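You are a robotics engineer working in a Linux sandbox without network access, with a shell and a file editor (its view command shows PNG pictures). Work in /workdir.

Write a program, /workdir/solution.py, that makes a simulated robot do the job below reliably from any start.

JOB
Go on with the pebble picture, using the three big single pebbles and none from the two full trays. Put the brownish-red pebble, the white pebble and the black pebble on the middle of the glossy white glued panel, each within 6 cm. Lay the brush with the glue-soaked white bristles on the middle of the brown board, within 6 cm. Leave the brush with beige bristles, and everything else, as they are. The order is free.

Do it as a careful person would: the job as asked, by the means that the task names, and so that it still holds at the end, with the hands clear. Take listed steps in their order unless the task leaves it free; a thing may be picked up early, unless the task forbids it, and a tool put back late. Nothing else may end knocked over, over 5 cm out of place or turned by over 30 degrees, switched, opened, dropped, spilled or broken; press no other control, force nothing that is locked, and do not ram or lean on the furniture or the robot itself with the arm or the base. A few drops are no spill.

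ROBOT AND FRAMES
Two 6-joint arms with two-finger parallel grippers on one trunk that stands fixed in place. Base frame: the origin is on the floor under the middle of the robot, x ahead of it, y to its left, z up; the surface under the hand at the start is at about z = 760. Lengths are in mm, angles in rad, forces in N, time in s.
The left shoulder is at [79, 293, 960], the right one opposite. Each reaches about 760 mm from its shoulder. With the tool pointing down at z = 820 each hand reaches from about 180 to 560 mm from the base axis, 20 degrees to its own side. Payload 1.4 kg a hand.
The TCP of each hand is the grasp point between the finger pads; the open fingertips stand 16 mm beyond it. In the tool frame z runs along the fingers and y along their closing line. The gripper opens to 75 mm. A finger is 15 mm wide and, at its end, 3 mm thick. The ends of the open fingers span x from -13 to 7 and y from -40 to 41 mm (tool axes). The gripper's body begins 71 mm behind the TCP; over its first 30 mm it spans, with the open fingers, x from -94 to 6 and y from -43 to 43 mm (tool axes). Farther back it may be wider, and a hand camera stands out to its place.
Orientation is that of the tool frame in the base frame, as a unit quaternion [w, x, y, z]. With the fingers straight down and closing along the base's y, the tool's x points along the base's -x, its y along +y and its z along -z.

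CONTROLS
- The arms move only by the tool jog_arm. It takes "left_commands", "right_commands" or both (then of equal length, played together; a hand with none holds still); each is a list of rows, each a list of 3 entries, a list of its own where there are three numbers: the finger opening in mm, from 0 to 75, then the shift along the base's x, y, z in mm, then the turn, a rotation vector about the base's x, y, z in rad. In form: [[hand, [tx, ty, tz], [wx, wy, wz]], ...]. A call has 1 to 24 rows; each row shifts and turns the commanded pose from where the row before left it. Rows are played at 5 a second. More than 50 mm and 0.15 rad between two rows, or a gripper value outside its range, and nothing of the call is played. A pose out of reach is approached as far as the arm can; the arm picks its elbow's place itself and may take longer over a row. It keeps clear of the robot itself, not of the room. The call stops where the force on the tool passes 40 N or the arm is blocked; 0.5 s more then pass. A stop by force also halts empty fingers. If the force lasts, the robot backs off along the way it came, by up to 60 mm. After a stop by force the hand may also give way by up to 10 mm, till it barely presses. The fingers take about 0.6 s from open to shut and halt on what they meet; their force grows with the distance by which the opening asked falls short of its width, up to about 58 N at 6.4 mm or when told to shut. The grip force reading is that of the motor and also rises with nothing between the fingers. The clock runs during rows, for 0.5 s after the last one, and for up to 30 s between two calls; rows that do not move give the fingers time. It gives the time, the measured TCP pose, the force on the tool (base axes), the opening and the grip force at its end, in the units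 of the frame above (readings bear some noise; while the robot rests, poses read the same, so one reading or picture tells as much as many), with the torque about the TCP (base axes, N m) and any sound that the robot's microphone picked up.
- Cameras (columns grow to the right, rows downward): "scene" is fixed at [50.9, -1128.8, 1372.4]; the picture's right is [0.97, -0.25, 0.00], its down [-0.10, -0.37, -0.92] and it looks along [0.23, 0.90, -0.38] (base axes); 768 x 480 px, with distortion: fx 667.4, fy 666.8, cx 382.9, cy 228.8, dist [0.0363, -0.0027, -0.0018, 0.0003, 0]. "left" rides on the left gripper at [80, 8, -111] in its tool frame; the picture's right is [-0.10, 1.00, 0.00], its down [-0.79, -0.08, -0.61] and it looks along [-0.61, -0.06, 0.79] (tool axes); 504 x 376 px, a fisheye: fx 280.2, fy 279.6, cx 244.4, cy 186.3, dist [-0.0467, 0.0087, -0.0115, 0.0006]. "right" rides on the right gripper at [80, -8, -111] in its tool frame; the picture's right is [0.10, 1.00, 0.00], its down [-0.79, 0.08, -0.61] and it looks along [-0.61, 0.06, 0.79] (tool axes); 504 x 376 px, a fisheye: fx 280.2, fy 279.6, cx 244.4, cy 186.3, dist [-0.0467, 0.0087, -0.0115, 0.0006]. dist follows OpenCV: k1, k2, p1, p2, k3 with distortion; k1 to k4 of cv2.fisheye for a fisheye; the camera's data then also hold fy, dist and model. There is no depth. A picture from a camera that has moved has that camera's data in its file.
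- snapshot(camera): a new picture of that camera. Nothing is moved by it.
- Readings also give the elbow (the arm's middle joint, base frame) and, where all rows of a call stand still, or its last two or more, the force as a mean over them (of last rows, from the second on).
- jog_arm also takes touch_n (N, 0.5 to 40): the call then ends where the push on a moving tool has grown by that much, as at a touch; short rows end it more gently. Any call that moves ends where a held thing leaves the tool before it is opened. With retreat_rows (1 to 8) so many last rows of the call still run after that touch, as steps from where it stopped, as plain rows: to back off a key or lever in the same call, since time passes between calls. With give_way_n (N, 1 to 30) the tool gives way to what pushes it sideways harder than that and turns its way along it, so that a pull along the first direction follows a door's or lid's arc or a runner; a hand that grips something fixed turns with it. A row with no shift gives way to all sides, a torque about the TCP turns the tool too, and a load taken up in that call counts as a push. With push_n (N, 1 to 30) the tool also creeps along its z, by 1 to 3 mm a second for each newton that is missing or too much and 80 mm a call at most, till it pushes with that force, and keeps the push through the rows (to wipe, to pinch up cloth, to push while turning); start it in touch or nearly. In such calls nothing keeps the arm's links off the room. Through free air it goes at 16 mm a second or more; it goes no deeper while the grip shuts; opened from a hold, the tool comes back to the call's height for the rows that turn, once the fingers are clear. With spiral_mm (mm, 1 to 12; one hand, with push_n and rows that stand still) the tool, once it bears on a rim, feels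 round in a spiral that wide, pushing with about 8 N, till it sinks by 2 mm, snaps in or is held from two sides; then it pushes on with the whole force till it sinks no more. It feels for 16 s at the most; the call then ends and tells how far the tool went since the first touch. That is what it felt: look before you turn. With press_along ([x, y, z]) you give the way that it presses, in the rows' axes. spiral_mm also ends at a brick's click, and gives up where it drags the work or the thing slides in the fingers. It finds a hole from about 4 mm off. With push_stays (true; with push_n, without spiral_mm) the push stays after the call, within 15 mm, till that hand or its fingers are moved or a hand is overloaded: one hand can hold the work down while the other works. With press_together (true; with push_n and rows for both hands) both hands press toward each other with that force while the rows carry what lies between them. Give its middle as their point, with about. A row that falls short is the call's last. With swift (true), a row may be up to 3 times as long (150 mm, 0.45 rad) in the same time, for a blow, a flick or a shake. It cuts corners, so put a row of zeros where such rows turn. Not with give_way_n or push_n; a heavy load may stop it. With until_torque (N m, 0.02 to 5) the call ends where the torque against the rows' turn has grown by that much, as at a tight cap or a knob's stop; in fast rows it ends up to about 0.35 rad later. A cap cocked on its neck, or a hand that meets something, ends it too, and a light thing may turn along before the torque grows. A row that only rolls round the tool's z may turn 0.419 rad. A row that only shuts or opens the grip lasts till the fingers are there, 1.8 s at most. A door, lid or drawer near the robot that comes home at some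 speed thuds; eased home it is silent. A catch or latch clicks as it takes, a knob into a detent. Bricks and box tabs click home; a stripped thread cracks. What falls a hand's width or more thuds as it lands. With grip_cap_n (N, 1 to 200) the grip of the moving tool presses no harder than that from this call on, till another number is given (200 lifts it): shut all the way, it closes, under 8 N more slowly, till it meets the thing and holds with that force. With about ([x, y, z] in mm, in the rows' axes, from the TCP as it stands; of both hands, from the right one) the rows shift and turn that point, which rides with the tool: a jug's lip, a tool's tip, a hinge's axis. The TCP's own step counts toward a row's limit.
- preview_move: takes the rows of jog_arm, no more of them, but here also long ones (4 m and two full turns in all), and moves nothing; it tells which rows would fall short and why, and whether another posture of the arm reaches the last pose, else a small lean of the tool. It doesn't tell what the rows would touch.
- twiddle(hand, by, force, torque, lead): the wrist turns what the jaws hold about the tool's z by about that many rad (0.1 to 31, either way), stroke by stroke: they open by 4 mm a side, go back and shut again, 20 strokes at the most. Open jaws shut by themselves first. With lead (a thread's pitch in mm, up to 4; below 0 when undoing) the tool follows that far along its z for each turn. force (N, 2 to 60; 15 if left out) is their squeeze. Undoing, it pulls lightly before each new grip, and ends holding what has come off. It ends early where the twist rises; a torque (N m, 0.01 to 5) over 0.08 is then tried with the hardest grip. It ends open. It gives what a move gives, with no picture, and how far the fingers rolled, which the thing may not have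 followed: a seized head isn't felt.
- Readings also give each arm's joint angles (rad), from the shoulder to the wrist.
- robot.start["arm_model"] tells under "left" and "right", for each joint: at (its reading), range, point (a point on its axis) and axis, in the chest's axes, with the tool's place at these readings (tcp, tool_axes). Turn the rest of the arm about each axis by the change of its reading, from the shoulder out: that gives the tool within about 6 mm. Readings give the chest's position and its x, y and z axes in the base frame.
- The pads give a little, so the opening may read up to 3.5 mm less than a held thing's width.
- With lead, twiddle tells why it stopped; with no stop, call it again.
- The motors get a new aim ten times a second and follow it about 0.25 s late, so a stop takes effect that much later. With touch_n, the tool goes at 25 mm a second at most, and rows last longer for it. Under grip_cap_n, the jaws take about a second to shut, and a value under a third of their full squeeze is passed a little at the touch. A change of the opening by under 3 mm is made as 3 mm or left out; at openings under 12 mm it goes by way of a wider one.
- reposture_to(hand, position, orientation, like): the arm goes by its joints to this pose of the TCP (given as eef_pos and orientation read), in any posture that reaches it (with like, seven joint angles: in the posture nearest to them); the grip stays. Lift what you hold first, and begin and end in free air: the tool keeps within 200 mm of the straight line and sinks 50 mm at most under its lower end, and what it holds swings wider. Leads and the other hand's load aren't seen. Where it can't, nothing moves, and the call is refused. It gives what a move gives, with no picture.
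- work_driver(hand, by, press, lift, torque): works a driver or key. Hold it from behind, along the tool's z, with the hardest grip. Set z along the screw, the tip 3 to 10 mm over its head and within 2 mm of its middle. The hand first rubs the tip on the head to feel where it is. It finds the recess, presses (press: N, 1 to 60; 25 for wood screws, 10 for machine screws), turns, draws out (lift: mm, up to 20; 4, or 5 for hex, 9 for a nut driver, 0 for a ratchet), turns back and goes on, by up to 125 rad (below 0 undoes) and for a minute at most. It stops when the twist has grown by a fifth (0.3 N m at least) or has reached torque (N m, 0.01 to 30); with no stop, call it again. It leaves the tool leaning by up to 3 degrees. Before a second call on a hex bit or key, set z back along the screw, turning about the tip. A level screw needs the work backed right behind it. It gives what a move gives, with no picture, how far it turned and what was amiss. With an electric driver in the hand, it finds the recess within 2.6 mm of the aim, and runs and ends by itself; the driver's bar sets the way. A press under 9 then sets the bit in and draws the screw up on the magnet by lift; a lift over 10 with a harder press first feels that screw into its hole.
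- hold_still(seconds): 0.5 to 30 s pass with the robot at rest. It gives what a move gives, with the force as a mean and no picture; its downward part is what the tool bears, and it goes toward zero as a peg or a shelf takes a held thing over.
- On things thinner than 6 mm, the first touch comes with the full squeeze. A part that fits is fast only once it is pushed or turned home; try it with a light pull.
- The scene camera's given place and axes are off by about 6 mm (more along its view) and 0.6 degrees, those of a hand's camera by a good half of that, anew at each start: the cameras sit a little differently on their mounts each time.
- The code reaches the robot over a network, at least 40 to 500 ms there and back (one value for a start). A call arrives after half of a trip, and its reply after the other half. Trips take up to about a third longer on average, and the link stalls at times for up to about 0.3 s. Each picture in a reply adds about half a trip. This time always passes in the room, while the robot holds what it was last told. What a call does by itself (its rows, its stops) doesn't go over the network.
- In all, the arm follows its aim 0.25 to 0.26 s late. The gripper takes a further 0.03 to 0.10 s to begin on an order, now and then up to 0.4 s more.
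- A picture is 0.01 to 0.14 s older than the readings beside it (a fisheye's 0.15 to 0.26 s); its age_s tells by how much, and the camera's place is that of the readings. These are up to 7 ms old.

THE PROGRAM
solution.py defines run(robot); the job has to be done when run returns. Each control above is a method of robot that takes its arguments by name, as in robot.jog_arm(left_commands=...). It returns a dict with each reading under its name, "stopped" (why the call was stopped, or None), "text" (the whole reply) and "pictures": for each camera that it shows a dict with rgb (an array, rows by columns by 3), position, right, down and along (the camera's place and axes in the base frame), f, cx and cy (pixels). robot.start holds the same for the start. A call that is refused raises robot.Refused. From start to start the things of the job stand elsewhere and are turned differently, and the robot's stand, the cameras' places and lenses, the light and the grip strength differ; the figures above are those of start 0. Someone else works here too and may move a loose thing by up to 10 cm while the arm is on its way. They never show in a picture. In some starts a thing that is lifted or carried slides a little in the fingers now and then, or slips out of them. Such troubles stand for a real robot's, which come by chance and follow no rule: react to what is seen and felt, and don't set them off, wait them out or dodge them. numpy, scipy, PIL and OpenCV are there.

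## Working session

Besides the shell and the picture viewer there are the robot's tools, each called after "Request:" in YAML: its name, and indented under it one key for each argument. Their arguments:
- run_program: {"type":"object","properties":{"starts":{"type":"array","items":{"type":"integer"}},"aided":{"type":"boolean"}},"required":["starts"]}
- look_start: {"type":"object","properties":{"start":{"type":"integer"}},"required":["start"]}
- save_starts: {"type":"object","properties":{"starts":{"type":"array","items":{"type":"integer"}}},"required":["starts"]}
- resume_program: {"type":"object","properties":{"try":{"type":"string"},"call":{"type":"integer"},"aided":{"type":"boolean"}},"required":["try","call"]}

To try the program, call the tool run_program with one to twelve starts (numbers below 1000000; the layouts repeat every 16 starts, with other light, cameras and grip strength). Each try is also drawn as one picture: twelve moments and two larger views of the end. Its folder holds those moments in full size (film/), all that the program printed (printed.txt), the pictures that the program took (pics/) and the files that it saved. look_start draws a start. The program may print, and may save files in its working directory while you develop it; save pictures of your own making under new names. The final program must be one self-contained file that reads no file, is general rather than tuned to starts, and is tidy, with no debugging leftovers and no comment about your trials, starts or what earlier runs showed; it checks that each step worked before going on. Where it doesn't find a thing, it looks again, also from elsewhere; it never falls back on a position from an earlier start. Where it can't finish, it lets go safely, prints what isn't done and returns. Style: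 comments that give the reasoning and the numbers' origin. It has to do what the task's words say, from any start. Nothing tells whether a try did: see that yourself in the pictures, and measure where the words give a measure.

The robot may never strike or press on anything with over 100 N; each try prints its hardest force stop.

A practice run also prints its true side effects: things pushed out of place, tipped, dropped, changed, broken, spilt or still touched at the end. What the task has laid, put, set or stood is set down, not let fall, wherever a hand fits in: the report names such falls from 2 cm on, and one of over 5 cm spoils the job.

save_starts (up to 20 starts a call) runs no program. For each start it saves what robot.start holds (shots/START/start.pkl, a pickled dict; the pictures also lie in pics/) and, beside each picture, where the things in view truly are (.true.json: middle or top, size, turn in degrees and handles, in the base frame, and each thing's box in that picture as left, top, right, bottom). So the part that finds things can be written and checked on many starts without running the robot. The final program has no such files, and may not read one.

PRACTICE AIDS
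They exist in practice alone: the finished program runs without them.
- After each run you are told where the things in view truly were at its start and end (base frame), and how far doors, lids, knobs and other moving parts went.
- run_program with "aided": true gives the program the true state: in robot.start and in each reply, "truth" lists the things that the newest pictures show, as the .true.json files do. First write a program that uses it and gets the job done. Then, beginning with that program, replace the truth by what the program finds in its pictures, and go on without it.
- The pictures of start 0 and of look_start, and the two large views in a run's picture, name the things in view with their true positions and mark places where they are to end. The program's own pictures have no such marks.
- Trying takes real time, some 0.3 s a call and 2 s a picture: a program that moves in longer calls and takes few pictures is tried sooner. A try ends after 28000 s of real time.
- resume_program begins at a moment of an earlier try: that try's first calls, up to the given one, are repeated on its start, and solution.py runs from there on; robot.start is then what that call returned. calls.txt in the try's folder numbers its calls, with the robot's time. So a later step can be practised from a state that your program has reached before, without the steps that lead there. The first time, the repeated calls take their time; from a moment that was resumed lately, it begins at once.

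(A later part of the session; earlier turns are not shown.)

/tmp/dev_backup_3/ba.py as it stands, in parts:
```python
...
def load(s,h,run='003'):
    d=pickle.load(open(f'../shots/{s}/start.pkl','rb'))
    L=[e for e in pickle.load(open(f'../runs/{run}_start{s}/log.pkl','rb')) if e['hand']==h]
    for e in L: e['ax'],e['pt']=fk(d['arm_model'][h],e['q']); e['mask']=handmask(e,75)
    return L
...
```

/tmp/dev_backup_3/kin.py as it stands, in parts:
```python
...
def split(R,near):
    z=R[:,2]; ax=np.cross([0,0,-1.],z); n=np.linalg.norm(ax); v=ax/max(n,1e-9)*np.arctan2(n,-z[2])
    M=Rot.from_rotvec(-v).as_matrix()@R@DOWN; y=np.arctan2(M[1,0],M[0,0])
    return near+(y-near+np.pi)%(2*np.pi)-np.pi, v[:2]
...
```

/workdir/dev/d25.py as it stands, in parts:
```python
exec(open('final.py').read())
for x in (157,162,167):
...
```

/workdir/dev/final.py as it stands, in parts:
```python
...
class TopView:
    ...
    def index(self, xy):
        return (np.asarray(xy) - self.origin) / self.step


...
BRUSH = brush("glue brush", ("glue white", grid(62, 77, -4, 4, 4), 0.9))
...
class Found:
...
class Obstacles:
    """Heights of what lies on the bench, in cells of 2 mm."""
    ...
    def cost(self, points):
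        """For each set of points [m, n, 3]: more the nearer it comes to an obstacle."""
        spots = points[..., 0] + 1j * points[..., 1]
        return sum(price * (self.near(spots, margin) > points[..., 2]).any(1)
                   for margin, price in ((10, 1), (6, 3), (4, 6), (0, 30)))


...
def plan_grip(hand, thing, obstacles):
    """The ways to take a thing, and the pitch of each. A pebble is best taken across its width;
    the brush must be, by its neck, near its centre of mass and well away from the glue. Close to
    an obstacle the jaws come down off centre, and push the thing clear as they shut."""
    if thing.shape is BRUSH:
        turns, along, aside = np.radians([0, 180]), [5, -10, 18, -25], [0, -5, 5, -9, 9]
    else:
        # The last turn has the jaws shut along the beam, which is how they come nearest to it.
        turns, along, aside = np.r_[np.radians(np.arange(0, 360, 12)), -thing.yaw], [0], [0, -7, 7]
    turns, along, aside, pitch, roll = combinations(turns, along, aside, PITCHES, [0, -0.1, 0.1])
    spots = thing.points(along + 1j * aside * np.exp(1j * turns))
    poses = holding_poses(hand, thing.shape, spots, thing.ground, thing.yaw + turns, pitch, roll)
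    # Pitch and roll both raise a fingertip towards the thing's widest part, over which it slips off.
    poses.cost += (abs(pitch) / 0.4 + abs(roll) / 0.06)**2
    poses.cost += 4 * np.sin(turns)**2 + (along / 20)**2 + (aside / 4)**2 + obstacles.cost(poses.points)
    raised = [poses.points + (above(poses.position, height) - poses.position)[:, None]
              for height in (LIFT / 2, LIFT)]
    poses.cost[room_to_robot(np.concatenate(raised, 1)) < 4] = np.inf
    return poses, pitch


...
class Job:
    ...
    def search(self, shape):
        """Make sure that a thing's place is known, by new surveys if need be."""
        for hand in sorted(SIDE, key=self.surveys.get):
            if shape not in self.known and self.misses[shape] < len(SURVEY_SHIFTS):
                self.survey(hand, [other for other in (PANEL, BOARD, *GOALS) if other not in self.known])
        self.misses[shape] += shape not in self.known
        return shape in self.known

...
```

Request:
run_program:
  starts: [3008,3009,3010,3011,3012,3013,3014,3015]

```text
start 3008: the program ran to its end; ended at 399 s after 294 calls; force stops 0; side effects: none; picture: runs/033_start3008/film.png
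truly, at the start (base frame, mm): large veined round pebble middle [320.0, -117.0, 768.0], turned -68.0 degrees; glued panel top [521.0, -152.0, 768.0], turned 137.0 degrees; large chipped pebble middle [227.0, 85.0, 767.0], turned -111.0 degrees; large veined round pebble middle [240.0, -167.0, 766.0], turned 148.0 degrees; glue brush middle [299.0, 225.0, 764.0], turned 142.0 degrees; brown board top [488.0, 144.0, 768.0], turned 8.0 degrees; painted board middle [489.0, 139.0, 764.0], turned 8.0 degrees; glued panel middle [523.0, -154.0, 764.0], turned 137.0 degrees; paint brush middle [385.0, 399.0, 764.0], turned 88.0 degrees; paper sheet middle [550.0, -100.0, 760.0], its own corners [[402.0, 5.0, 760.0], [401.0, -205.0, 761.0], [698.0, -205.0, 761.0], [699.0, 5.0, 760.0]], 100% lying open; bare panel middle [515.0, 350.0, 764.0], turned -88.0 degrees; small long pebble middle [400.0, -378.0, 766.0], turned -166.0 degrees; veined round pebble middle [391.0, -390.0, 767.0], turned 66.0 degrees; small veined angular pebble middle [415.0, -380.0, 767.0], turned 22.0 degrees; chipped pebble middle [406.0, -390.0, 768.0], turned 111.0 degrees; large angular pebble middle [429.0, -391.0, 771.0], turned -136.0 degrees
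truly, at the end (base frame, mm): large veined round pebble middle [527.0, -124.0, 777.0], turned -166.0 degrees; glued panel top [521.0, -152.0, 768.0], turned 137.0 degrees; large chipped pebble middle [545.0, -171.0, 776.0], turned -158.0 degrees; large veined round pebble middle [496.0, -160.0, 774.0], turned -162.0 degrees; glue brush middle [485.0, 141.0, 772.0], turned 100.0 degrees; brown board top [488.0, 144.0, 768.0], turned 8.0 degrees; paint brush middle [385.0, 399.0, 764.0], turned 88.0 degrees; veined round pebble middle [391.0, -390.0, 767.0], turned 66.0 degrees; small veined round pebble middle [389.0, -414.0, 766.0], turned -67.0 degrees; round pebble middle [400.0, -406.0, 769.0], turned -29.0 degrees; speckled round pebble middle [399.0, -423.0, 767.0], turned -142.0 degrees; small chipped pebble middle [390.0, -445.0, 766.0], turned -116.0 degrees; small long pebble middle [400.0, -378.0, 766.0], turned -166.0 degrees; chipped pebble middle [406.0, -390.0, 768.0], turned 111.0 degrees; small veined round pebble middle [399.0, -437.0, 767.0], turned -80.0 degrees; speckled round pebble middle [400.0, -455.0, 767.0], turned 147.0 degrees

start 3009: the program ran to its end; ended at 360 s after 286 calls; force stops 0; side effects: none; picture: runs/033_start3009/film.png
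truly, at the start (base frame, mm): large veined round pebble middle [360.0, -96.0, 768.0], turned -125.0 degrees; glued panel top [571.0, -136.0, 768.0], turned -28.0 degrees; large chipped pebble middle [341.0, 18.0, 767.0], turned 102.0 degrees; large veined round pebble middle [244.0, -175.0, 766.0], turned -154.0 degrees; glue brush middle [295.0, 247.0, 764.0], turned 87.0 degrees; brown board top [536.0, 138.0, 768.0], turned -103.0 degrees; painted board middle [531.0, 139.0, 764.0], turned -103.0 degrees; paper sheet middle [550.0, -100.0, 760.0], its own corners [[402.0, 5.0, 760.0], [401.0, -205.0, 761.0], [698.0, -205.0, 761.0], [699.0, 5.0, 760.0]], 100% lying open; glued panel middle [568.0, -135.0, 764.0], turned -28.0 degrees; veined round pebble middle [391.0, -390.0, 767.0], turned 66.0 degrees; chipped pebble middle [406.0, -390.0, 768.0], turned 111.0 degrees; large angular pebble middle [429.0, -391.0, 771.0], turned -136.0 degrees; round pebble middle [400.0, -406.0, 769.0], turned -29.0 degrees; paint brush middle [385.0, 399.0, 764.0], turned 88.0 degrees; angular pebble middle [446.0, -400.0, 768.0], turned 112.0 degrees; speckled chipped pebble middle [463.0, -393.0, 768.0], turned 171.0 degrees
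truly, at the end (base frame, mm): large veined round pebble middle [574.0, -109.0, 777.0], turned -165.0 degrees; glued panel top [571.0, -136.0, 768.0], turned -28.0 degrees; large chipped pebble middle [595.0, -153.0, 776.0], turned 43.0 degrees; large veined round pebble middle [542.0, -141.0, 774.0], turned -164.0 degrees; glue brush middle [538.0, 133.0, 772.0], turned 87.0 degrees; brown board top [536.0, 138.0, 768.0], turned -103.0 degrees; paint brush middle [385.0, 399.0, 764.0], turned 88.0 degrees; veined round pebble middle [391.0, -390.0, 767.0], turned 66.0 degrees; round pebble middle [400.0, -406.0, 769.0], turned -29.0 degrees; speckled round pebble middle [399.0, -423.0, 767.0], turned -142.0 degrees; chipped pebble middle [406.0, -390.0, 768.0], turned 111.0 degrees; small veined round pebble middle [399.0, -437.0, 767.0], turned -80.0 degrees; speckled round pebble middle [400.0, -455.0, 767.0], turned 147.0 degrees; round pebble middle [395.0, -474.0, 770.0], turned 125.0 degrees; speckled long pebble middle [412.0, -429.0, 766.0], turned 34.0 degrees; veined angular pebble middle [418.0, -414.0, 767.0], turned 40.0 degrees

start 3010: the program ran to its end; ended at 456 s after 342 calls; force stops 0; side effects: none; picture: runs/033_start3010/film.png
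truly, at the start (base frame, mm): large veined round pebble middle [250.0, -9.0, 768.0], turned -140.0 degrees; glued panel top [482.0, -98.0, 768.0], turned 135.0 degrees; large chipped pebble middle [305.0, 12.0, 767.0], turned -134.0 degrees; large veined round pebble middle [182.0, -146.0, 766.0], turned 53.0 degrees; glue brush middle [241.0, 161.0, 764.0], turned -110.0 degrees; brown board top [559.0, 167.0, 768.0], turned -101.0 degrees; glued panel middle [484.0, -100.0, 764.0], turned 135.0 degrees; paper sheet middle [550.0, -50.0, 760.0], its own corners [[402.0, 55.0, 760.0], [402.0, -155.0, 760.0], [698.0, -155.0, 761.0], [699.0, 55.0, 760.0]], 100% lying open; veined round pebble middle [391.0, -340.0, 767.0], turned 66.0 degrees; chipped pebble middle [406.0, -340.0, 768.0], turned 111.0 degrees; large angular pebble middle [429.0, -341.0, 771.0], turned -136.0 degrees; round pebble middle [400.0, -356.0, 769.0], turned -29.0 degrees; painted board middle [554.0, 168.0, 764.0], turned -101.0 degrees; angular pebble middle [447.0, -350.0, 768.0], turned 112.0 degrees; veined angular pebble middle [419.0, -364.0, 767.0], turned 40.0 degrees; speckled chipped pebble middle [463.0, -343.0, 768.0], turned 171.0 degrees
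truly, at the end (base frame, mm): large veined round pebble middle [483.0, -71.0, 777.0], turned -166.0 degrees; glued panel top [482.0, -98.0, 768.0], turned 135.0 degrees; large chipped pebble middle [506.0, -112.0, 776.0], turned 164.0 degrees; large veined round pebble middle [455.0, -113.0, 774.0], turned 74.0 degrees; glue brush middle [550.0, 162.0, 772.0], turned 76.0 degrees; brown board top [559.0, 167.0, 768.0], turned -101.0 degrees; round pebble middle [395.0, -424.0, 770.0], turned 125.0 degrees; speckled round pebble middle [400.0, -405.0, 767.0], turned 147.0 degrees; small veined round pebble middle [399.0, -387.0, 767.0], turned -80.0 degrees; paint brush middle [385.0, 449.0, 764.0], turned 88.0 degrees; speckled round pebble middle [400.0, -373.0, 767.0], turned -142.0 degrees; speckled round pebble middle [397.0, -446.0, 768.0], turned -159.0 degrees; round pebble middle [400.0, -356.0, 769.0], turned -29.0 degrees; speckled round pebble middle [415.0, -394.0, 770.0], turned -163.0 degrees; round pebble middle [415.0, -415.0, 768.0], turned -149.0 degrees; long pebble middle [413.0, -432.0, 767.0], turned -131.0 degrees

start 3011: the program ran to its end; ended at 400 s after 290 calls; force stops 0; side effects: none; picture: runs/033_start3011/film.png
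truly, at the start (base frame, mm): large veined round pebble middle [313.0, -28.0, 768.0], turned -154.0 degrees; glued panel top [495.0, -122.0, 768.0], turned -36.0 degrees; large chipped pebble middle [356.0, 56.0, 767.0], turned -1.0 degrees; large veined round pebble middle [226.0, -119.0, 766.0], turned 99.0 degrees; glue brush middle [291.0, 308.0, 764.0], turned 93.0 degrees; brown board top [493.0, 148.0, 768.0], turned 96.0 degrees; painted board middle [498.0, 148.0, 764.0], turned 96.0 degrees; glued panel middle [493.0, -120.0, 764.0], turned -36.0 degrees; paint brush middle [385.0, 449.0, 764.0], turned 88.0 degrees; small long pebble middle [400.0, -328.0, 766.0], turned -166.0 degrees; veined round pebble middle [391.0, -340.0, 767.0], turned 66.0 degrees; small veined angular pebble middle [415.0, -330.0, 767.0], turned 22.0 degrees; chipped pebble middle [406.0, -340.0, 768.0], turned 111.0 degrees; bare panel middle [515.0, 400.0, 764.0], turned -88.0 degrees; large angular pebble middle [429.0, -341.0, 771.0], turned -136.0 degrees; round pebble middle [400.0, -356.0, 769.0], turned -29.0 degrees
truly, at the end (base frame, mm): large veined round pebble middle [504.0, -94.0, 777.0], turned -163.0 degrees; glued panel top [495.0, -122.0, 768.0], turned -36.0 degrees; large chipped pebble middle [521.0, -142.0, 776.0], turned -16.0 degrees; large veined round pebble middle [466.0, -132.0, 774.0], turned -170.0 degrees; glue brush middle [490.0, 140.0, 772.0], turned 85.0 degrees; brown board top [493.0, 148.0, 768.0], turned 96.0 degrees; round pebble middle [395.0, -424.0, 770.0], turned 125.0 degrees; speckled round pebble middle [400.0, -405.0, 767.0], turned 147.0 degrees; small veined round pebble middle [399.0, -387.0, 767.0], turned -80.0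 degrees; paint brush middle [385.0, 449.0, 764.0], turned 88.0 degrees; speckled round pebble middle [399.0, -373.0, 767.0], turned -142.0 degrees; speckled round pebble middle [397.0, -446.0, 768.0], turned -159.0 degrees; round pebble middle [400.0, -356.0, 769.0], turned -29.0 degrees; veined round pebble middle [391.0, -340.0, 767.0], turned 66.0 degrees; speckled round pebble middle [415.0, -394.0, 770.0], turned -163.0 degrees; round pebble middle [415.0, -415.0, 768.0], turned -149.0 degrees

start 3012: the program ran to its end; ended at 351 s after 284 calls; force stops 0; side effects: none; picture: runs/033_start3012/film.png
truly, at the start (base frame, mm): large veined round pebble middle [281.0, -29.0, 768.0], turned 102.0 degrees; glued panel top [602.0, -125.0, 768.0], turned -95.0 degrees; large chipped pebble middle [372.0, -37.0, 767.0], turned 102.0 degrees; large veined round pebble middle [252.0, -158.0, 766.0], turned -155.0 degrees; glue brush middle [409.0, 162.0, 764.0], turned 57.0 degrees; brown board top [627.0, 127.0, 768.0], turned 114.0 degrees; glued panel middle [602.0, -122.0, 764.0], turned -95.0 degrees; paper sheet middle [600.0, -100.0, 760.0], its own corners [[452.0, 5.0, 760.0], [451.0, -205.0, 761.0], [748.0, -205.0, 761.0], [749.0, 5.0, 760.0]], 100% lying open; chipped pebble middle [456.0, -390.0, 768.0], turned 111.0 degrees; round pebble middle [450.0, -406.0, 769.0], turned -29.0 degrees; large angular pebble middle [479.0, -391.0, 771.0], turned -136.0 degrees; veined angular pebble middle [468.0, -414.0, 767.0], turned 40.0 degrees; speckled round pebble middle [449.0, -423.0, 767.0], turned -142.0 degrees; angular pebble middle [496.0, -400.0, 768.0], turned 112.0 degrees; speckled chipped pebble middle [513.0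, -393.0, 768.0], turned 171.0 degrees; angular pebble middle [487.0, -415.0, 769.0], turned -60.0 degrees
truly, at the end (base frame, mm): large veined round pebble middle [610.0, -97.0, 777.0], turned 18.0 degrees; glued panel top [602.0, -125.0, 768.0], turned -95.0 degrees; large chipped pebble middle [629.0, -140.0, 776.0], turned 61.0 degrees; large veined round pebble middle [575.0, -132.0, 774.0], turned -162.0 degrees; glue brush middle [622.0, 126.0, 772.0], turned -17.0 degrees; brown board top [627.0, 127.0, 768.0], turned 114.0 degrees; paint brush middle [435.0, 399.0, 764.0], turned 88.0 degrees; round pebble middle [450.0, -406.0, 769.0], turned -29.0 degrees; small chipped pebble middle [440.0, -445.0, 766.0], turned -116.0 degrees; speckled round pebble middle [449.0, -423.0, 767.0], turned -142.0 degrees; chipped pebble middle [456.0, -390.0, 768.0], turned 111.0 degrees; speckled round pebble middle [450.0, -455.0, 767.0], turned 147.0 degrees; round pebble middle [445.0, -474.0, 770.0], turned 125.0 degrees; speckled round pebble middle [465.0, -444.0, 770.0], turned -163.0 degrees; veined angular pebble middle [468.0, -414.0, 767.0], turned 40.0 degrees; speckled round pebble middle [447.0, -496.0, 768.0], turned -159.0 degrees

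start 3013: the program ran to its end; ended at 354 s after 297 calls; force stops 0; side effects: none; picture: runs/033_start3013/film.png
truly, at the start (base frame, mm): large veined round pebble middle [356.0, 7.0, 768.0], turned 126.0 degrees; glued panel top [555.0, -51.0, 768.0], turned 162.0 degrees; large chipped pebble middle [256.0, 72.0, 767.0], turned -47.0 degrees; large veined round pebble middle [391.0, -227.0, 766.0], turned 177.0 degrees; glue brush middle [278.0, 209.0, 764.0], turned 5.0 degrees; brown board top [537.0, 237.0, 768.0], turned 168.0 degrees; painted board middle [538.0, 242.0, 764.0], turned 168.0 degrees; veined round pebble middle [441.0, -290.0, 767.0], turned 66.0 degrees; small veined angular pebble middle [465.0, -280.0, 767.0], turned 22.0 degrees; chipped pebble middle [456.0, -290.0, 768.0], turned 111.0 degrees; round pebble middle [450.0, -306.0, 769.0], turned -29.0 degrees; large angular pebble middle [479.0, -291.0, 771.0], turned -136.0 degrees; glued panel middle [558.0, -52.0, 764.0], turned 162.0 degrees; speckled round pebble middle [450.0, -323.0, 767.0], turned -142.0 degrees; long pebble middle [502.0, -280.0, 767.0], turned 14.0 degrees; veined angular pebble middle [469.0, -314.0, 767.0], turned 40.0 degrees
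truly, at the end (base frame, mm): large veined round pebble middle [551.0, -18.0, 777.0], turned 23.0 degrees; glued panel top [555.0, -51.0, 768.0], turned 162.0 degrees; large chipped pebble middle [578.0, -68.0, 776.0], turned 1.0 degrees; large veined round pebble middle [524.0, -66.0, 774.0], turned -150.0 degrees; glue brush middle [535.0, 228.0, 772.0], turned 83.0 degrees; brown board top [537.0, 237.0, 768.0], turned 168.0 degrees; large long pebble middle [442.0, -431.0, 768.0], turned 97.0 degrees; round pebble middle [445.0, -374.0, 770.0], turned 125.0 degrees; speckled round pebble middle [447.0, -396.0, 768.0], turned -159.0 degrees; large long pebble middle [445.0, -458.0, 768.0], turned -49.0 degrees; speckled round pebble middle [450.0, -355.0, 767.0], turned 147.0 degrees; large angular pebble middle [457.0, -417.0, 770.0], turned 99.0 degrees; small veined round pebble middle [449.0, -337.0, 767.0], turned -80.0 degrees; round pebble middle [456.0, -449.0, 767.0], turned -37.0 degrees; long pebble middle [463.0, -383.0, 767.0], turned -131.0 degrees; speckled round pebble middle [450.0, -323.0, 767.0], turned -142.0 degrees

start 3014: the program ran to its end; ended at 714 s after 438 calls; force stops 0; side effects: none; picture: runs/033_start3014/film.png
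truly, at the start (base frame, mm): large veined round pebble middle [285.0, -106.0, 768.0], turned 109.0 degrees; glued panel top [600.0, -87.0, 768.0], turned 39.0 degrees; large chipped pebble middle [229.0, 115.0, 767.0], turned -175.0 degrees; large veined round pebble middle [263.0, -201.0, 766.0], turned -154.0 degrees; glue brush middle [278.0, 260.0, 764.0], turned 159.0 degrees; brown board top [606.0, 191.0, 768.0], turned -75.0 degrees; painted board middle [601.0, 190.0, 764.0], turned -75.0 degrees; veined round pebble middle [391.0, -340.0, 767.0], turned 66.0 degrees; chipped pebble middle [406.0, -340.0, 768.0], turned 111.0 degrees; large angular pebble middle [429.0, -341.0, 771.0], turned -136.0 degrees; round pebble middle [400.0, -356.0, 769.0], turned -29.0 degrees; paper sheet middle [550.0, -50.0, 760.0], its own corners [[402.0, 55.0, 760.0], [401.0, -155.0, 761.0], [698.0, -155.0, 760.0], [699.0, 55.0, 760.0]], 100% lying open; bare panel middle [515.0, 400.0, 764.0], turned -88.0 degrees; paint brush middle [385.0, 449.0, 764.0], turned 88.0 degrees; veined angular pebble middle [418.0, -364.0, 767.0], turned 40.0 degrees; angular pebble middle [447.0, -350.0, 768.0], turned 112.0 degrees
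truly, at the end (base frame, mm): large veined round pebble middle [602.0, -59.0, 777.0], turned 7.0 degrees; glued panel top [600.0, -87.0, 768.0], turned 39.0 degrees; large chipped pebble middle [620.0, -108.0, 776.0], turned -145.0 degrees; large veined round pebble middle [566.0, -96.0, 774.0], turned -162.0 degrees; glue brush middle [197.0, 271.0, 764.0], turned 160.0 degrees; brown board top [606.0, 191.0, 768.0], turned -75.0 degrees; round pebble middle [395.0, -424.0, 770.0], turned 125.0 degrees; paint brush middle [385.0, 449.0, 764.0], turned 88.0 degrees; small veined round pebble middle [399.0, -387.0, 767.0], turned -80.0 degrees; speckled round pebble middle [400.0, -405.0, 767.0], turned 147.0 degrees; speckled round pebble middle [399.0, -373.0, 767.0], turned -142.0 degrees; round pebble middle [400.0, -356.0, 769.0], turned -29.0 degrees; speckled round pebble middle [397.0, -446.0, 768.0], turned -159.0 degrees; speckled round pebble middle [415.0, -394.0, 770.0], turned -163.0 degrees; speckled long pebble middle [412.0, -379.0, 766.0], turned 34.0 degrees; round pebble middle [415.0, -415.0, 768.0], turned -149.0 degrees
Not done: the glue brush was not seen on the middle of the brown board.

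start 3015: the program ran to its end; ended at 404 s after 295 calls; force stops 0; side effects: none; picture: runs/033_start3015/film.png
truly, at the start (base frame, mm): large veined round pebble middle [295.0, 3.0, 768.0], turned 138.0 degrees; glued panel top [562.0, -23.0, 768.0], turned -79.0 degrees; large chipped pebble middle [249.0, 117.0, 767.0], turned -59.0 degrees; large veined round pebble middle [273.0, -54.0, 766.0], turned 81.0 degrees; glue brush middle [323.0, 278.0, 764.0], turned -130.0 degrees; brown board top [547.0, 213.0, 768.0], turned -92.0 degrees; painted board middle [542.0, 213.0, 764.0], turned -92.0 degrees; paper sheet middle [550.0, 0.0, 760.0], its own corners [[402.0, 105.0, 760.0], [402.0, -105.0, 761.0], [698.0, -105.0, 761.0], [698.0, 105.0, 760.0]], 100% lying open; glued panel middle [561.0, -20.0, 764.0], turned -79.0 degrees; chipped pebble middle [406.0, -290.0, 768.0], turned 111.0 degrees; round pebble middle [400.0, -306.0, 769.0], turned -29.0 degrees; large angular pebble middle [429.0, -291.0, 771.0], turned -136.0 degrees; paint brush middle [385.0, 499.0, 764.0], turned 88.0 degrees; bare panel middle [515.0, 450.0, 764.0], turned -88.0 degrees; veined angular pebble middle [419.0, -314.0, 767.0], turned 40.0 degrees; speckled round pebble middle [400.0, -323.0, 767.0], turned -142.0 degrees
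truly, at the end (base frame, mm): large veined round pebble middle [559.0, 6.0, 777.0], turned 33.0 degrees; glued panel top [562.0, -23.0, 768.0], turned -79.0 degrees; large chipped pebble middle [563.0, -60.0, 776.0], turned -20.0 degrees; large veined round pebble middle [589.0, -14.0, 774.0], turned 154.0 degrees; glue brush middle [550.0, 225.0, 772.0], turned -115.0 degrees; brown board top [547.0, 213.0, 768.0], turned -92.0 degrees; round pebble middle [395.0, -374.0, 770.0], turned 125.0 degrees; speckled round pebble middle [397.0, -396.0, 768.0], turned -159.0 degrees; large long pebble middle [392.0, -431.0, 768.0], turned 97.0 degrees; large angular pebble middle [408.0, -417.0, 770.0], turned 99.0 degrees; speckled round pebble middle [400.0, -355.0, 767.0], turned 147.0 degrees; large long pebble middle [395.0, -458.0, 768.0], turned -49.0 degrees; long pebble middle [413.0, -382.0, 767.0], turned -131.0 degrees; round pebble middle [406.0, -449.0, 767.0], turned -37.0 degrees; small veined round pebble middle [399.0, -337.0, 767.0], turned -80.0 degrees; round pebble middle [418.0, -397.0, 768.0], turned -108.0 degrees
```

```bash
cd /workdir; python - <<'P'
import glob,itertools,os,cv2,numpy as np,json
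d='runs/033_start3014'
k=[l.split()[3][0] for l in open(d+'/calls.txt') if len(l.split())>3]
s=''.join(k); print([i+1 for i,c in enumerate(s) if c=='p']); s=s[s.index('p'):]
print(' '.join(('| P' if c=='p' else c)+str(len(list(g))) for c,g in itertools.groupby(s)).replace('s2','s'))
fs=sorted(glob.glob(d+'/pics/*_left.png')); print([os.path.basename(f)[:3] for f in fs])
fs=[f for f in fs if int(os.path.basename(f)[:3])>230][1::2][:12]
out=[]
for f in fs:
    im=cv2.imread(f); j=json.load(open(f[:-3]+'json'))
    cv2.putText(im,f"#{os.path.basename(f)[:3]} {np.round(j['position']).astype(int)}",(40,20),0,.55,(0,255,255),2); out.append(cv2.resize(im,None,fx=.75,fy=.75))
cv2.imwrite('/tmp/m.png',np.vstack([np.hstack(out[i:i+4]) for i in (0,4,8)]))
P
```

```text
[53, 111, 168, 227]
| P1 j1 s j44 s j1 s j1 s j2 | P1 j1 s j43 s j1 s j1 s j2 | P1 j1 s j43 s j3 s j1 s j2 | P1 j1 s j6 s j1 s j1 s j2 s j1 s j1 s j1 s j1 s j1 s j1 s j1 s j3 s j1 s j1 s j1 s j1 s j1 s j1 s j3 s j1 s j1 s j1 s j1 s j1 s j1 s j3 s j1 s j1 s j1 s j1 s j1 s j1 s j3 s j1 s j1 s j1 s j1 s j1 s j1 s j2 s j1 s j1 s j1 s j1 s j1 s j1 s j2 s j2 s j1 s j1 s j1 s j3 s j2 s j1 s j1 s j1 s j3 s j2 s j1 s j1 s j1 s j2
['000', '004', '005', '007', '008', '011', '012', '015', '016', '018', '019', '022', '023', '026', '027', '251', '252', '254', '255', '261', '262', '269', '270', '273', '274', '276', '277', '280', '281', '283', '284', '287', '288', '290', '291', '293', '294', '296', '297', '299', '300', '303', '304', '333', '334', '336', '337', '339', '340', '342', '343', '345', '346', '348', '349', '352', '353', '382', '383', '385', '386', '388', '389', '391', '392', '394', '395', '397', '398', '400', '401', '428', '429', '447', '448', '466', '467']
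```

View /tmp/m.png

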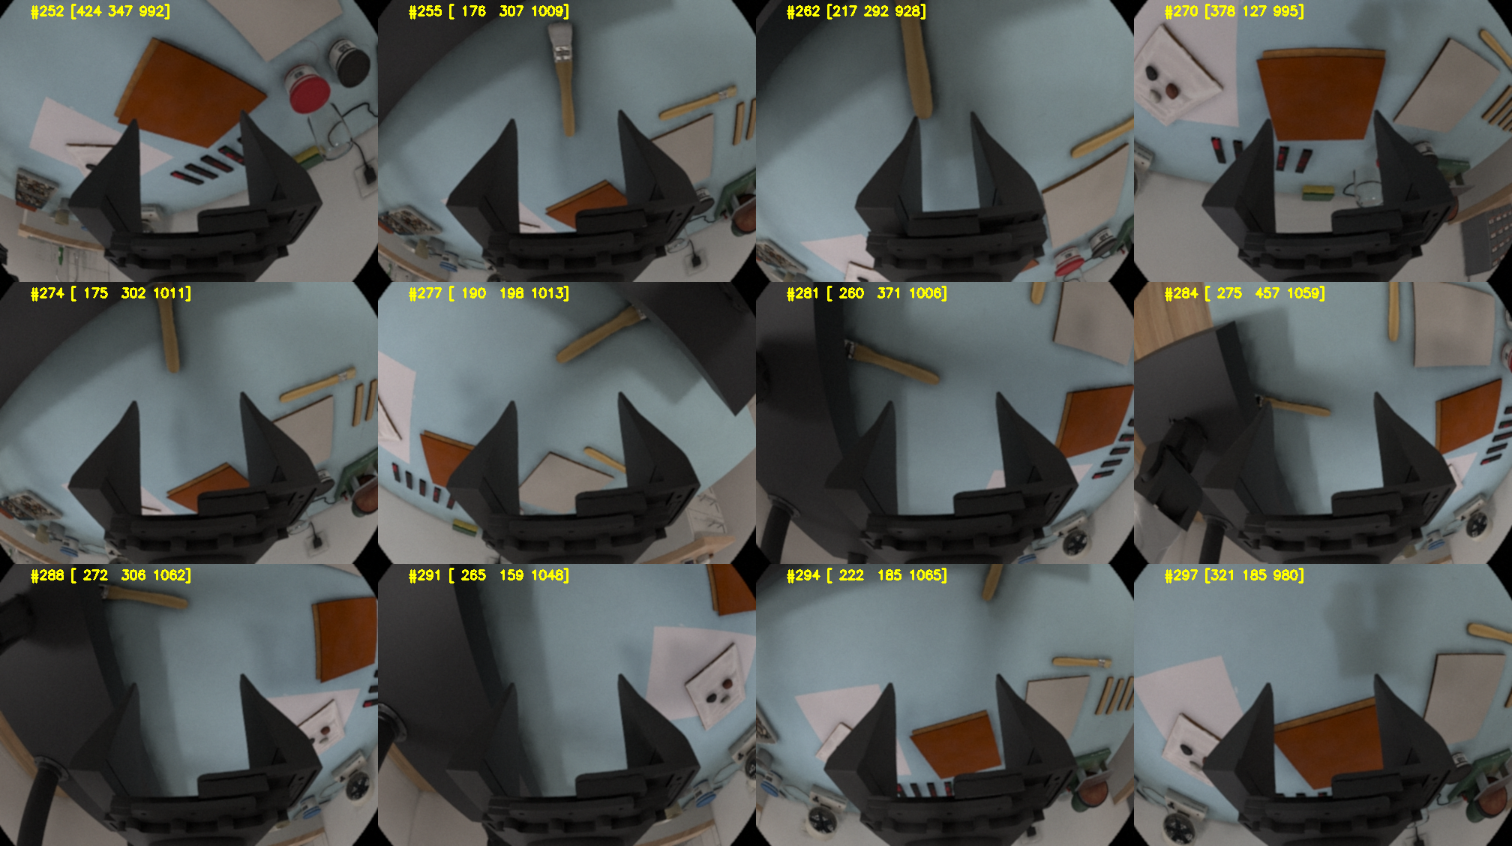

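```bash
cd /workdir/dev; export OMP_NUM_THREADS=1; cat > d27.py <<'P'
import sys
src=open('final.py').read()
if len(sys.argv)>1: src=src.replace("[5, -10, 18, -25]",sys.argv[1])
exec(src)
ob=Obstacles([],np.array([700+0j]))
for y in (270,160):
    print('y',y,'yaw',*['%4d'%a for a in range(0,360,15)])
    for x in range(120,221,10):
        row=[]
        for a in range(0,360,15):
            P,pitch=plan_grip('left',Found(BRUSH,x+1j*y,np.radians(a),1),ob)
            row.append('%4.0f'%P.cost.min() if np.isfinite(P.cost.min()) else '   .')
        print('x',x,'   ',*row)
P
python d27.py; python d27.py "[5, -10, 18, -25, 32, -45, 46, -68]"; grep -h "find glue brush" ../runs/0[12]*/log.txt ../runs/032*/log.txt | python -c "
import sys,re
for l in sys.stdin:
    m=re.search(r'760.0 \((\S+)\) => (\S+) (\S+) yaw (\S+).*score (\S+)',l)
    if m and float(m[5])>.7:
        a=complex(m[1]); b=complex(float(m[2]),float(m[3]))
        if abs(a-b)>25: print(a,b,round(abs(a-b)),m[4],m[5])"
```

```text
y 270 yaw    0   15   30   45   60   75   90  105  120  135  150  165  180  195  210  225  240  255  270  285  300  315  330  345
x 120        .    .    .    .    .    .    .    .    .    .    .    .    .    .    .    .    .    .    .    .    .    .    .    .
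x 130        .    .    .    .    .    .    .    .    .    .    .    .    .    .    .    .    .    .    .    .    .    .    .    .
x 140        .    .    .    .    .    .    .    .    .    .    .   19    7   19    .    .    .    .    .    .    .    .    .    .
x 150        4    7    .    .    .    .    .    .    .    .    .    4    3    4    .    .    .    .    .    .    .    .    .    7
x 160        2    3    .    .    .    .    .    .    .    .    5    3    3    3    5    .    .    .    .    .    .    .    .    3
x 170        1    2    3    9    .    .    .    .   18    6    2    2    1    2    2    6   18    .    .    .    .    9    3    2
x 180        1    1    1    3   11    .    .    .    8    3    1    1    1    1    1    3    8    .    .    .   11    3    1    1
x 190        1    1    1    1    4   12    .   12    4    1    1    1    1    1    0    1    4   12    .   12    4    1    1    1
x 200        1    1    0    1    2    5   10    5    2    1    1    1    1    1    0    1    2    5   10    5    2    1    1    1
x 210        0    0    0    0    1    2    4    2    1    0    0    0    0    0    0    0    1    2    4    2    1    0    0    0
x 220        0    0    0    0    0    1    1    0    0    0    0    0    0    0    0    0    0    1    1    0    0    0    0    0
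y 160 yaw    0   15   30   45   60   75   90  105  120  135  150  165  180  195  210  225  240  255  270  285  300  315  330  345
x 120        .    .    .    .    .    .    .    .    .    .    .    .    .    .    .    .    .    .    .    .    .    .    .    .
x 130        .    .    .    .    .    .    .    .    .    .    .    .    .    .    .    .    .    .    .    .    .    .    .    .
x 140        .    .    .    .    .    .    .    .    .    .    .   19    5   19    .    .    .    .    .    .    .    .    .    .
x 150        3    7    .    .    .    .    .    .    .    .    .    4    2    4    .    .    .    .    .    .    .    .    .    7
x 160        1    3    .    .    .    .    .    .    .    .    5    2    2    2    5    .    .    .    .    .    .    .    .    3
x 170        1    1    3    9    .    .    .    .   18    6    2    2    1    2    2    6   18    .    .    .    .    9    3    1
x 180        0    1    1    3   12    .    .    .    8    3    1    0    0    0    2    3   10    .    .    .   11    3    1    1
x 190        0    0    1    1    4   16    .   12    4    1    0    0    0    0    1    1    4   16    .   12    4    1    1    0
x 200        0    0    0    1    2    8    9    5    2    1    0    0    0    0    0    1    2    8    9    5    2    1    0    0
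x 210        0    0    0    0    1    5    4    2    0    0    0    0    0    0    0    0    1    5    4    2    1    0    0    0
x 220        0    0    0    0    0    2    1    0    0    0    0    0    0    0    0    0    1    2    1    0    0    0    0    0
y 270 yaw    0   15   30   45   60   75   90  105  120  135  150  165  180  195  210  225  240  255  270  285  300  315  330  345
x 120       10   22    .    .    .    .    .    .    .    .   19   13   10   13   19    .    .    .    .    .    .    .    .   22
x 130        6    8    .    .    .    .    .    .    .    .   13    8    6    8   13    .    .    .    .    .    .    .    .    8
x 140        4    6   13    .    .    .    .    .    .   16   12    6    6    6   12   16    .    .    .    .    .    .   13    6
x 150        4    4    6   14    .    .    .    .   25   13    6    4    3    4    6   13   25    .    .    .    .   14    6    4
x 160        2    3    4    7   21    .    .    .   17    7    5    3    3    3    5    7   17    .    .    .   21    7    4    3
x 170        1    2    3    5   11    .    .   29   11    6    2    2    1    2    2    6   11   29    .    .   11    5    3    2
x 180        1    1    1    3    7   19    .   19    7    3    1    1    1    1    1    3    7   19    .   19    7    3    1    1
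x 190        1    1    1    1    4   11    .   11    4    1    1    1    1    1    0    1    4   11    .   11    4    1    1    1
x 200        1    1    0    1    2    5   10    5    2    1    1    1    1    1    0    1    2    5   10    5    2    1    1    1
x 210        0    0    0    0    1    2    4    2    1    0    0    0    0    0    0    0    1    2    4    2    1    0    0    0
x 220        0    0    0    0    0    1    1    0    0    0    0    0    0    0    0    0    0    1    1    0    0    0    0    0
y 160 yaw    0   15   30   45   60   75   90  105  120  135  150  165  180  195  210  225  240  255  270  285  300  315  330  345
x 120        8   22    .    .    .    .    .    .    .    .   19   12    8   12   19    .    .    .    .    .    .    .    .   22
x 130        6    8    .    .    .    .    .    .    .    .   13    8    6    8   13    .    .    .    .    .    .    .    .    8
x 140        4    6   13    .    .    .    .    .    .   16   12    6    5    6   12   16    .    .    .    .    .    .   13    6
x 150        3    4    6   14    .    .    .    .   25   13    6    4    2    4    6   13   25    .    .    .    .   14    6    4
x 160        1    3    4    7   21    .    .    .   17    7    5    2    2    2    5    7   17    .    .    .   21    7    4    3
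x 170        1    1    3    5   11    .    .   29   11    6    2    2    1    2    2    6   11    .    .    .   11    5    3    1
x 180        0    1    1    3    7    .    .   19    7    3    1    0    0    0    2    3    7   22    .   19    7    3    1    1
x 190        0    0    1    1    4   15    .   11    4    1    0    0    0    0    1    1    4   15    .   11    4    1    1    0
x 200        0    0    0    1    2    8    9    5    2    1    0    0    0    0    0    1    2    8    9    5    2    1    0    0
x 210        0    0    0    0    1    5    4    2    0    0    0    0    0    0    0    0    1    5    4    2    1    0    0    0
x 220        0    0    0    0    0    2    1    0    0    0    0    0    0    0    0    0    1    2    1    0    0    0    0    0
(326+174j) (293.7+88.7j) 91 272 0.91
(298+224j) (257.9+161.2j) 75 147 0.89
(266+240j) (309.9+155.4j) 95 325 0.92
(353+186j) (300.6+212.3j) 59 275 0.93
(393+165j) (358.4+173.3j) 36 31 0.93
(379+192j) (342.5+209.1j) 40 128 0.96
(421+158j) (375.7+148.9j) 46 305 0.93
(326+173j) (403.3+216.2j) 89 271 0.87
(321+277j) (261.2+231.2j) 75 229 0.92
(326+174j) (327+228.3j) 54 268 0.85
(323+277j) (291.2+326.2j) 59 229 0.93
(318+215j) (282.6+210.6j) 36 7 0.93
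(483+214j) (443.2+229.4j) 43 230 0.93
(406+231j) (364.1+244.3j) 44 319 0.94
(373+225j) (330.4+228.2j) 43 310 0.93
(273+296j) (232.4+258.7j) 55 148 0.72
(479+228j) (446.2+234.9j) 34 216 0.91
(265+241j) (224.1+207.9j) 53 326 0.93
(329+187j) (354.9+243.2j) 62 31 0.91
```

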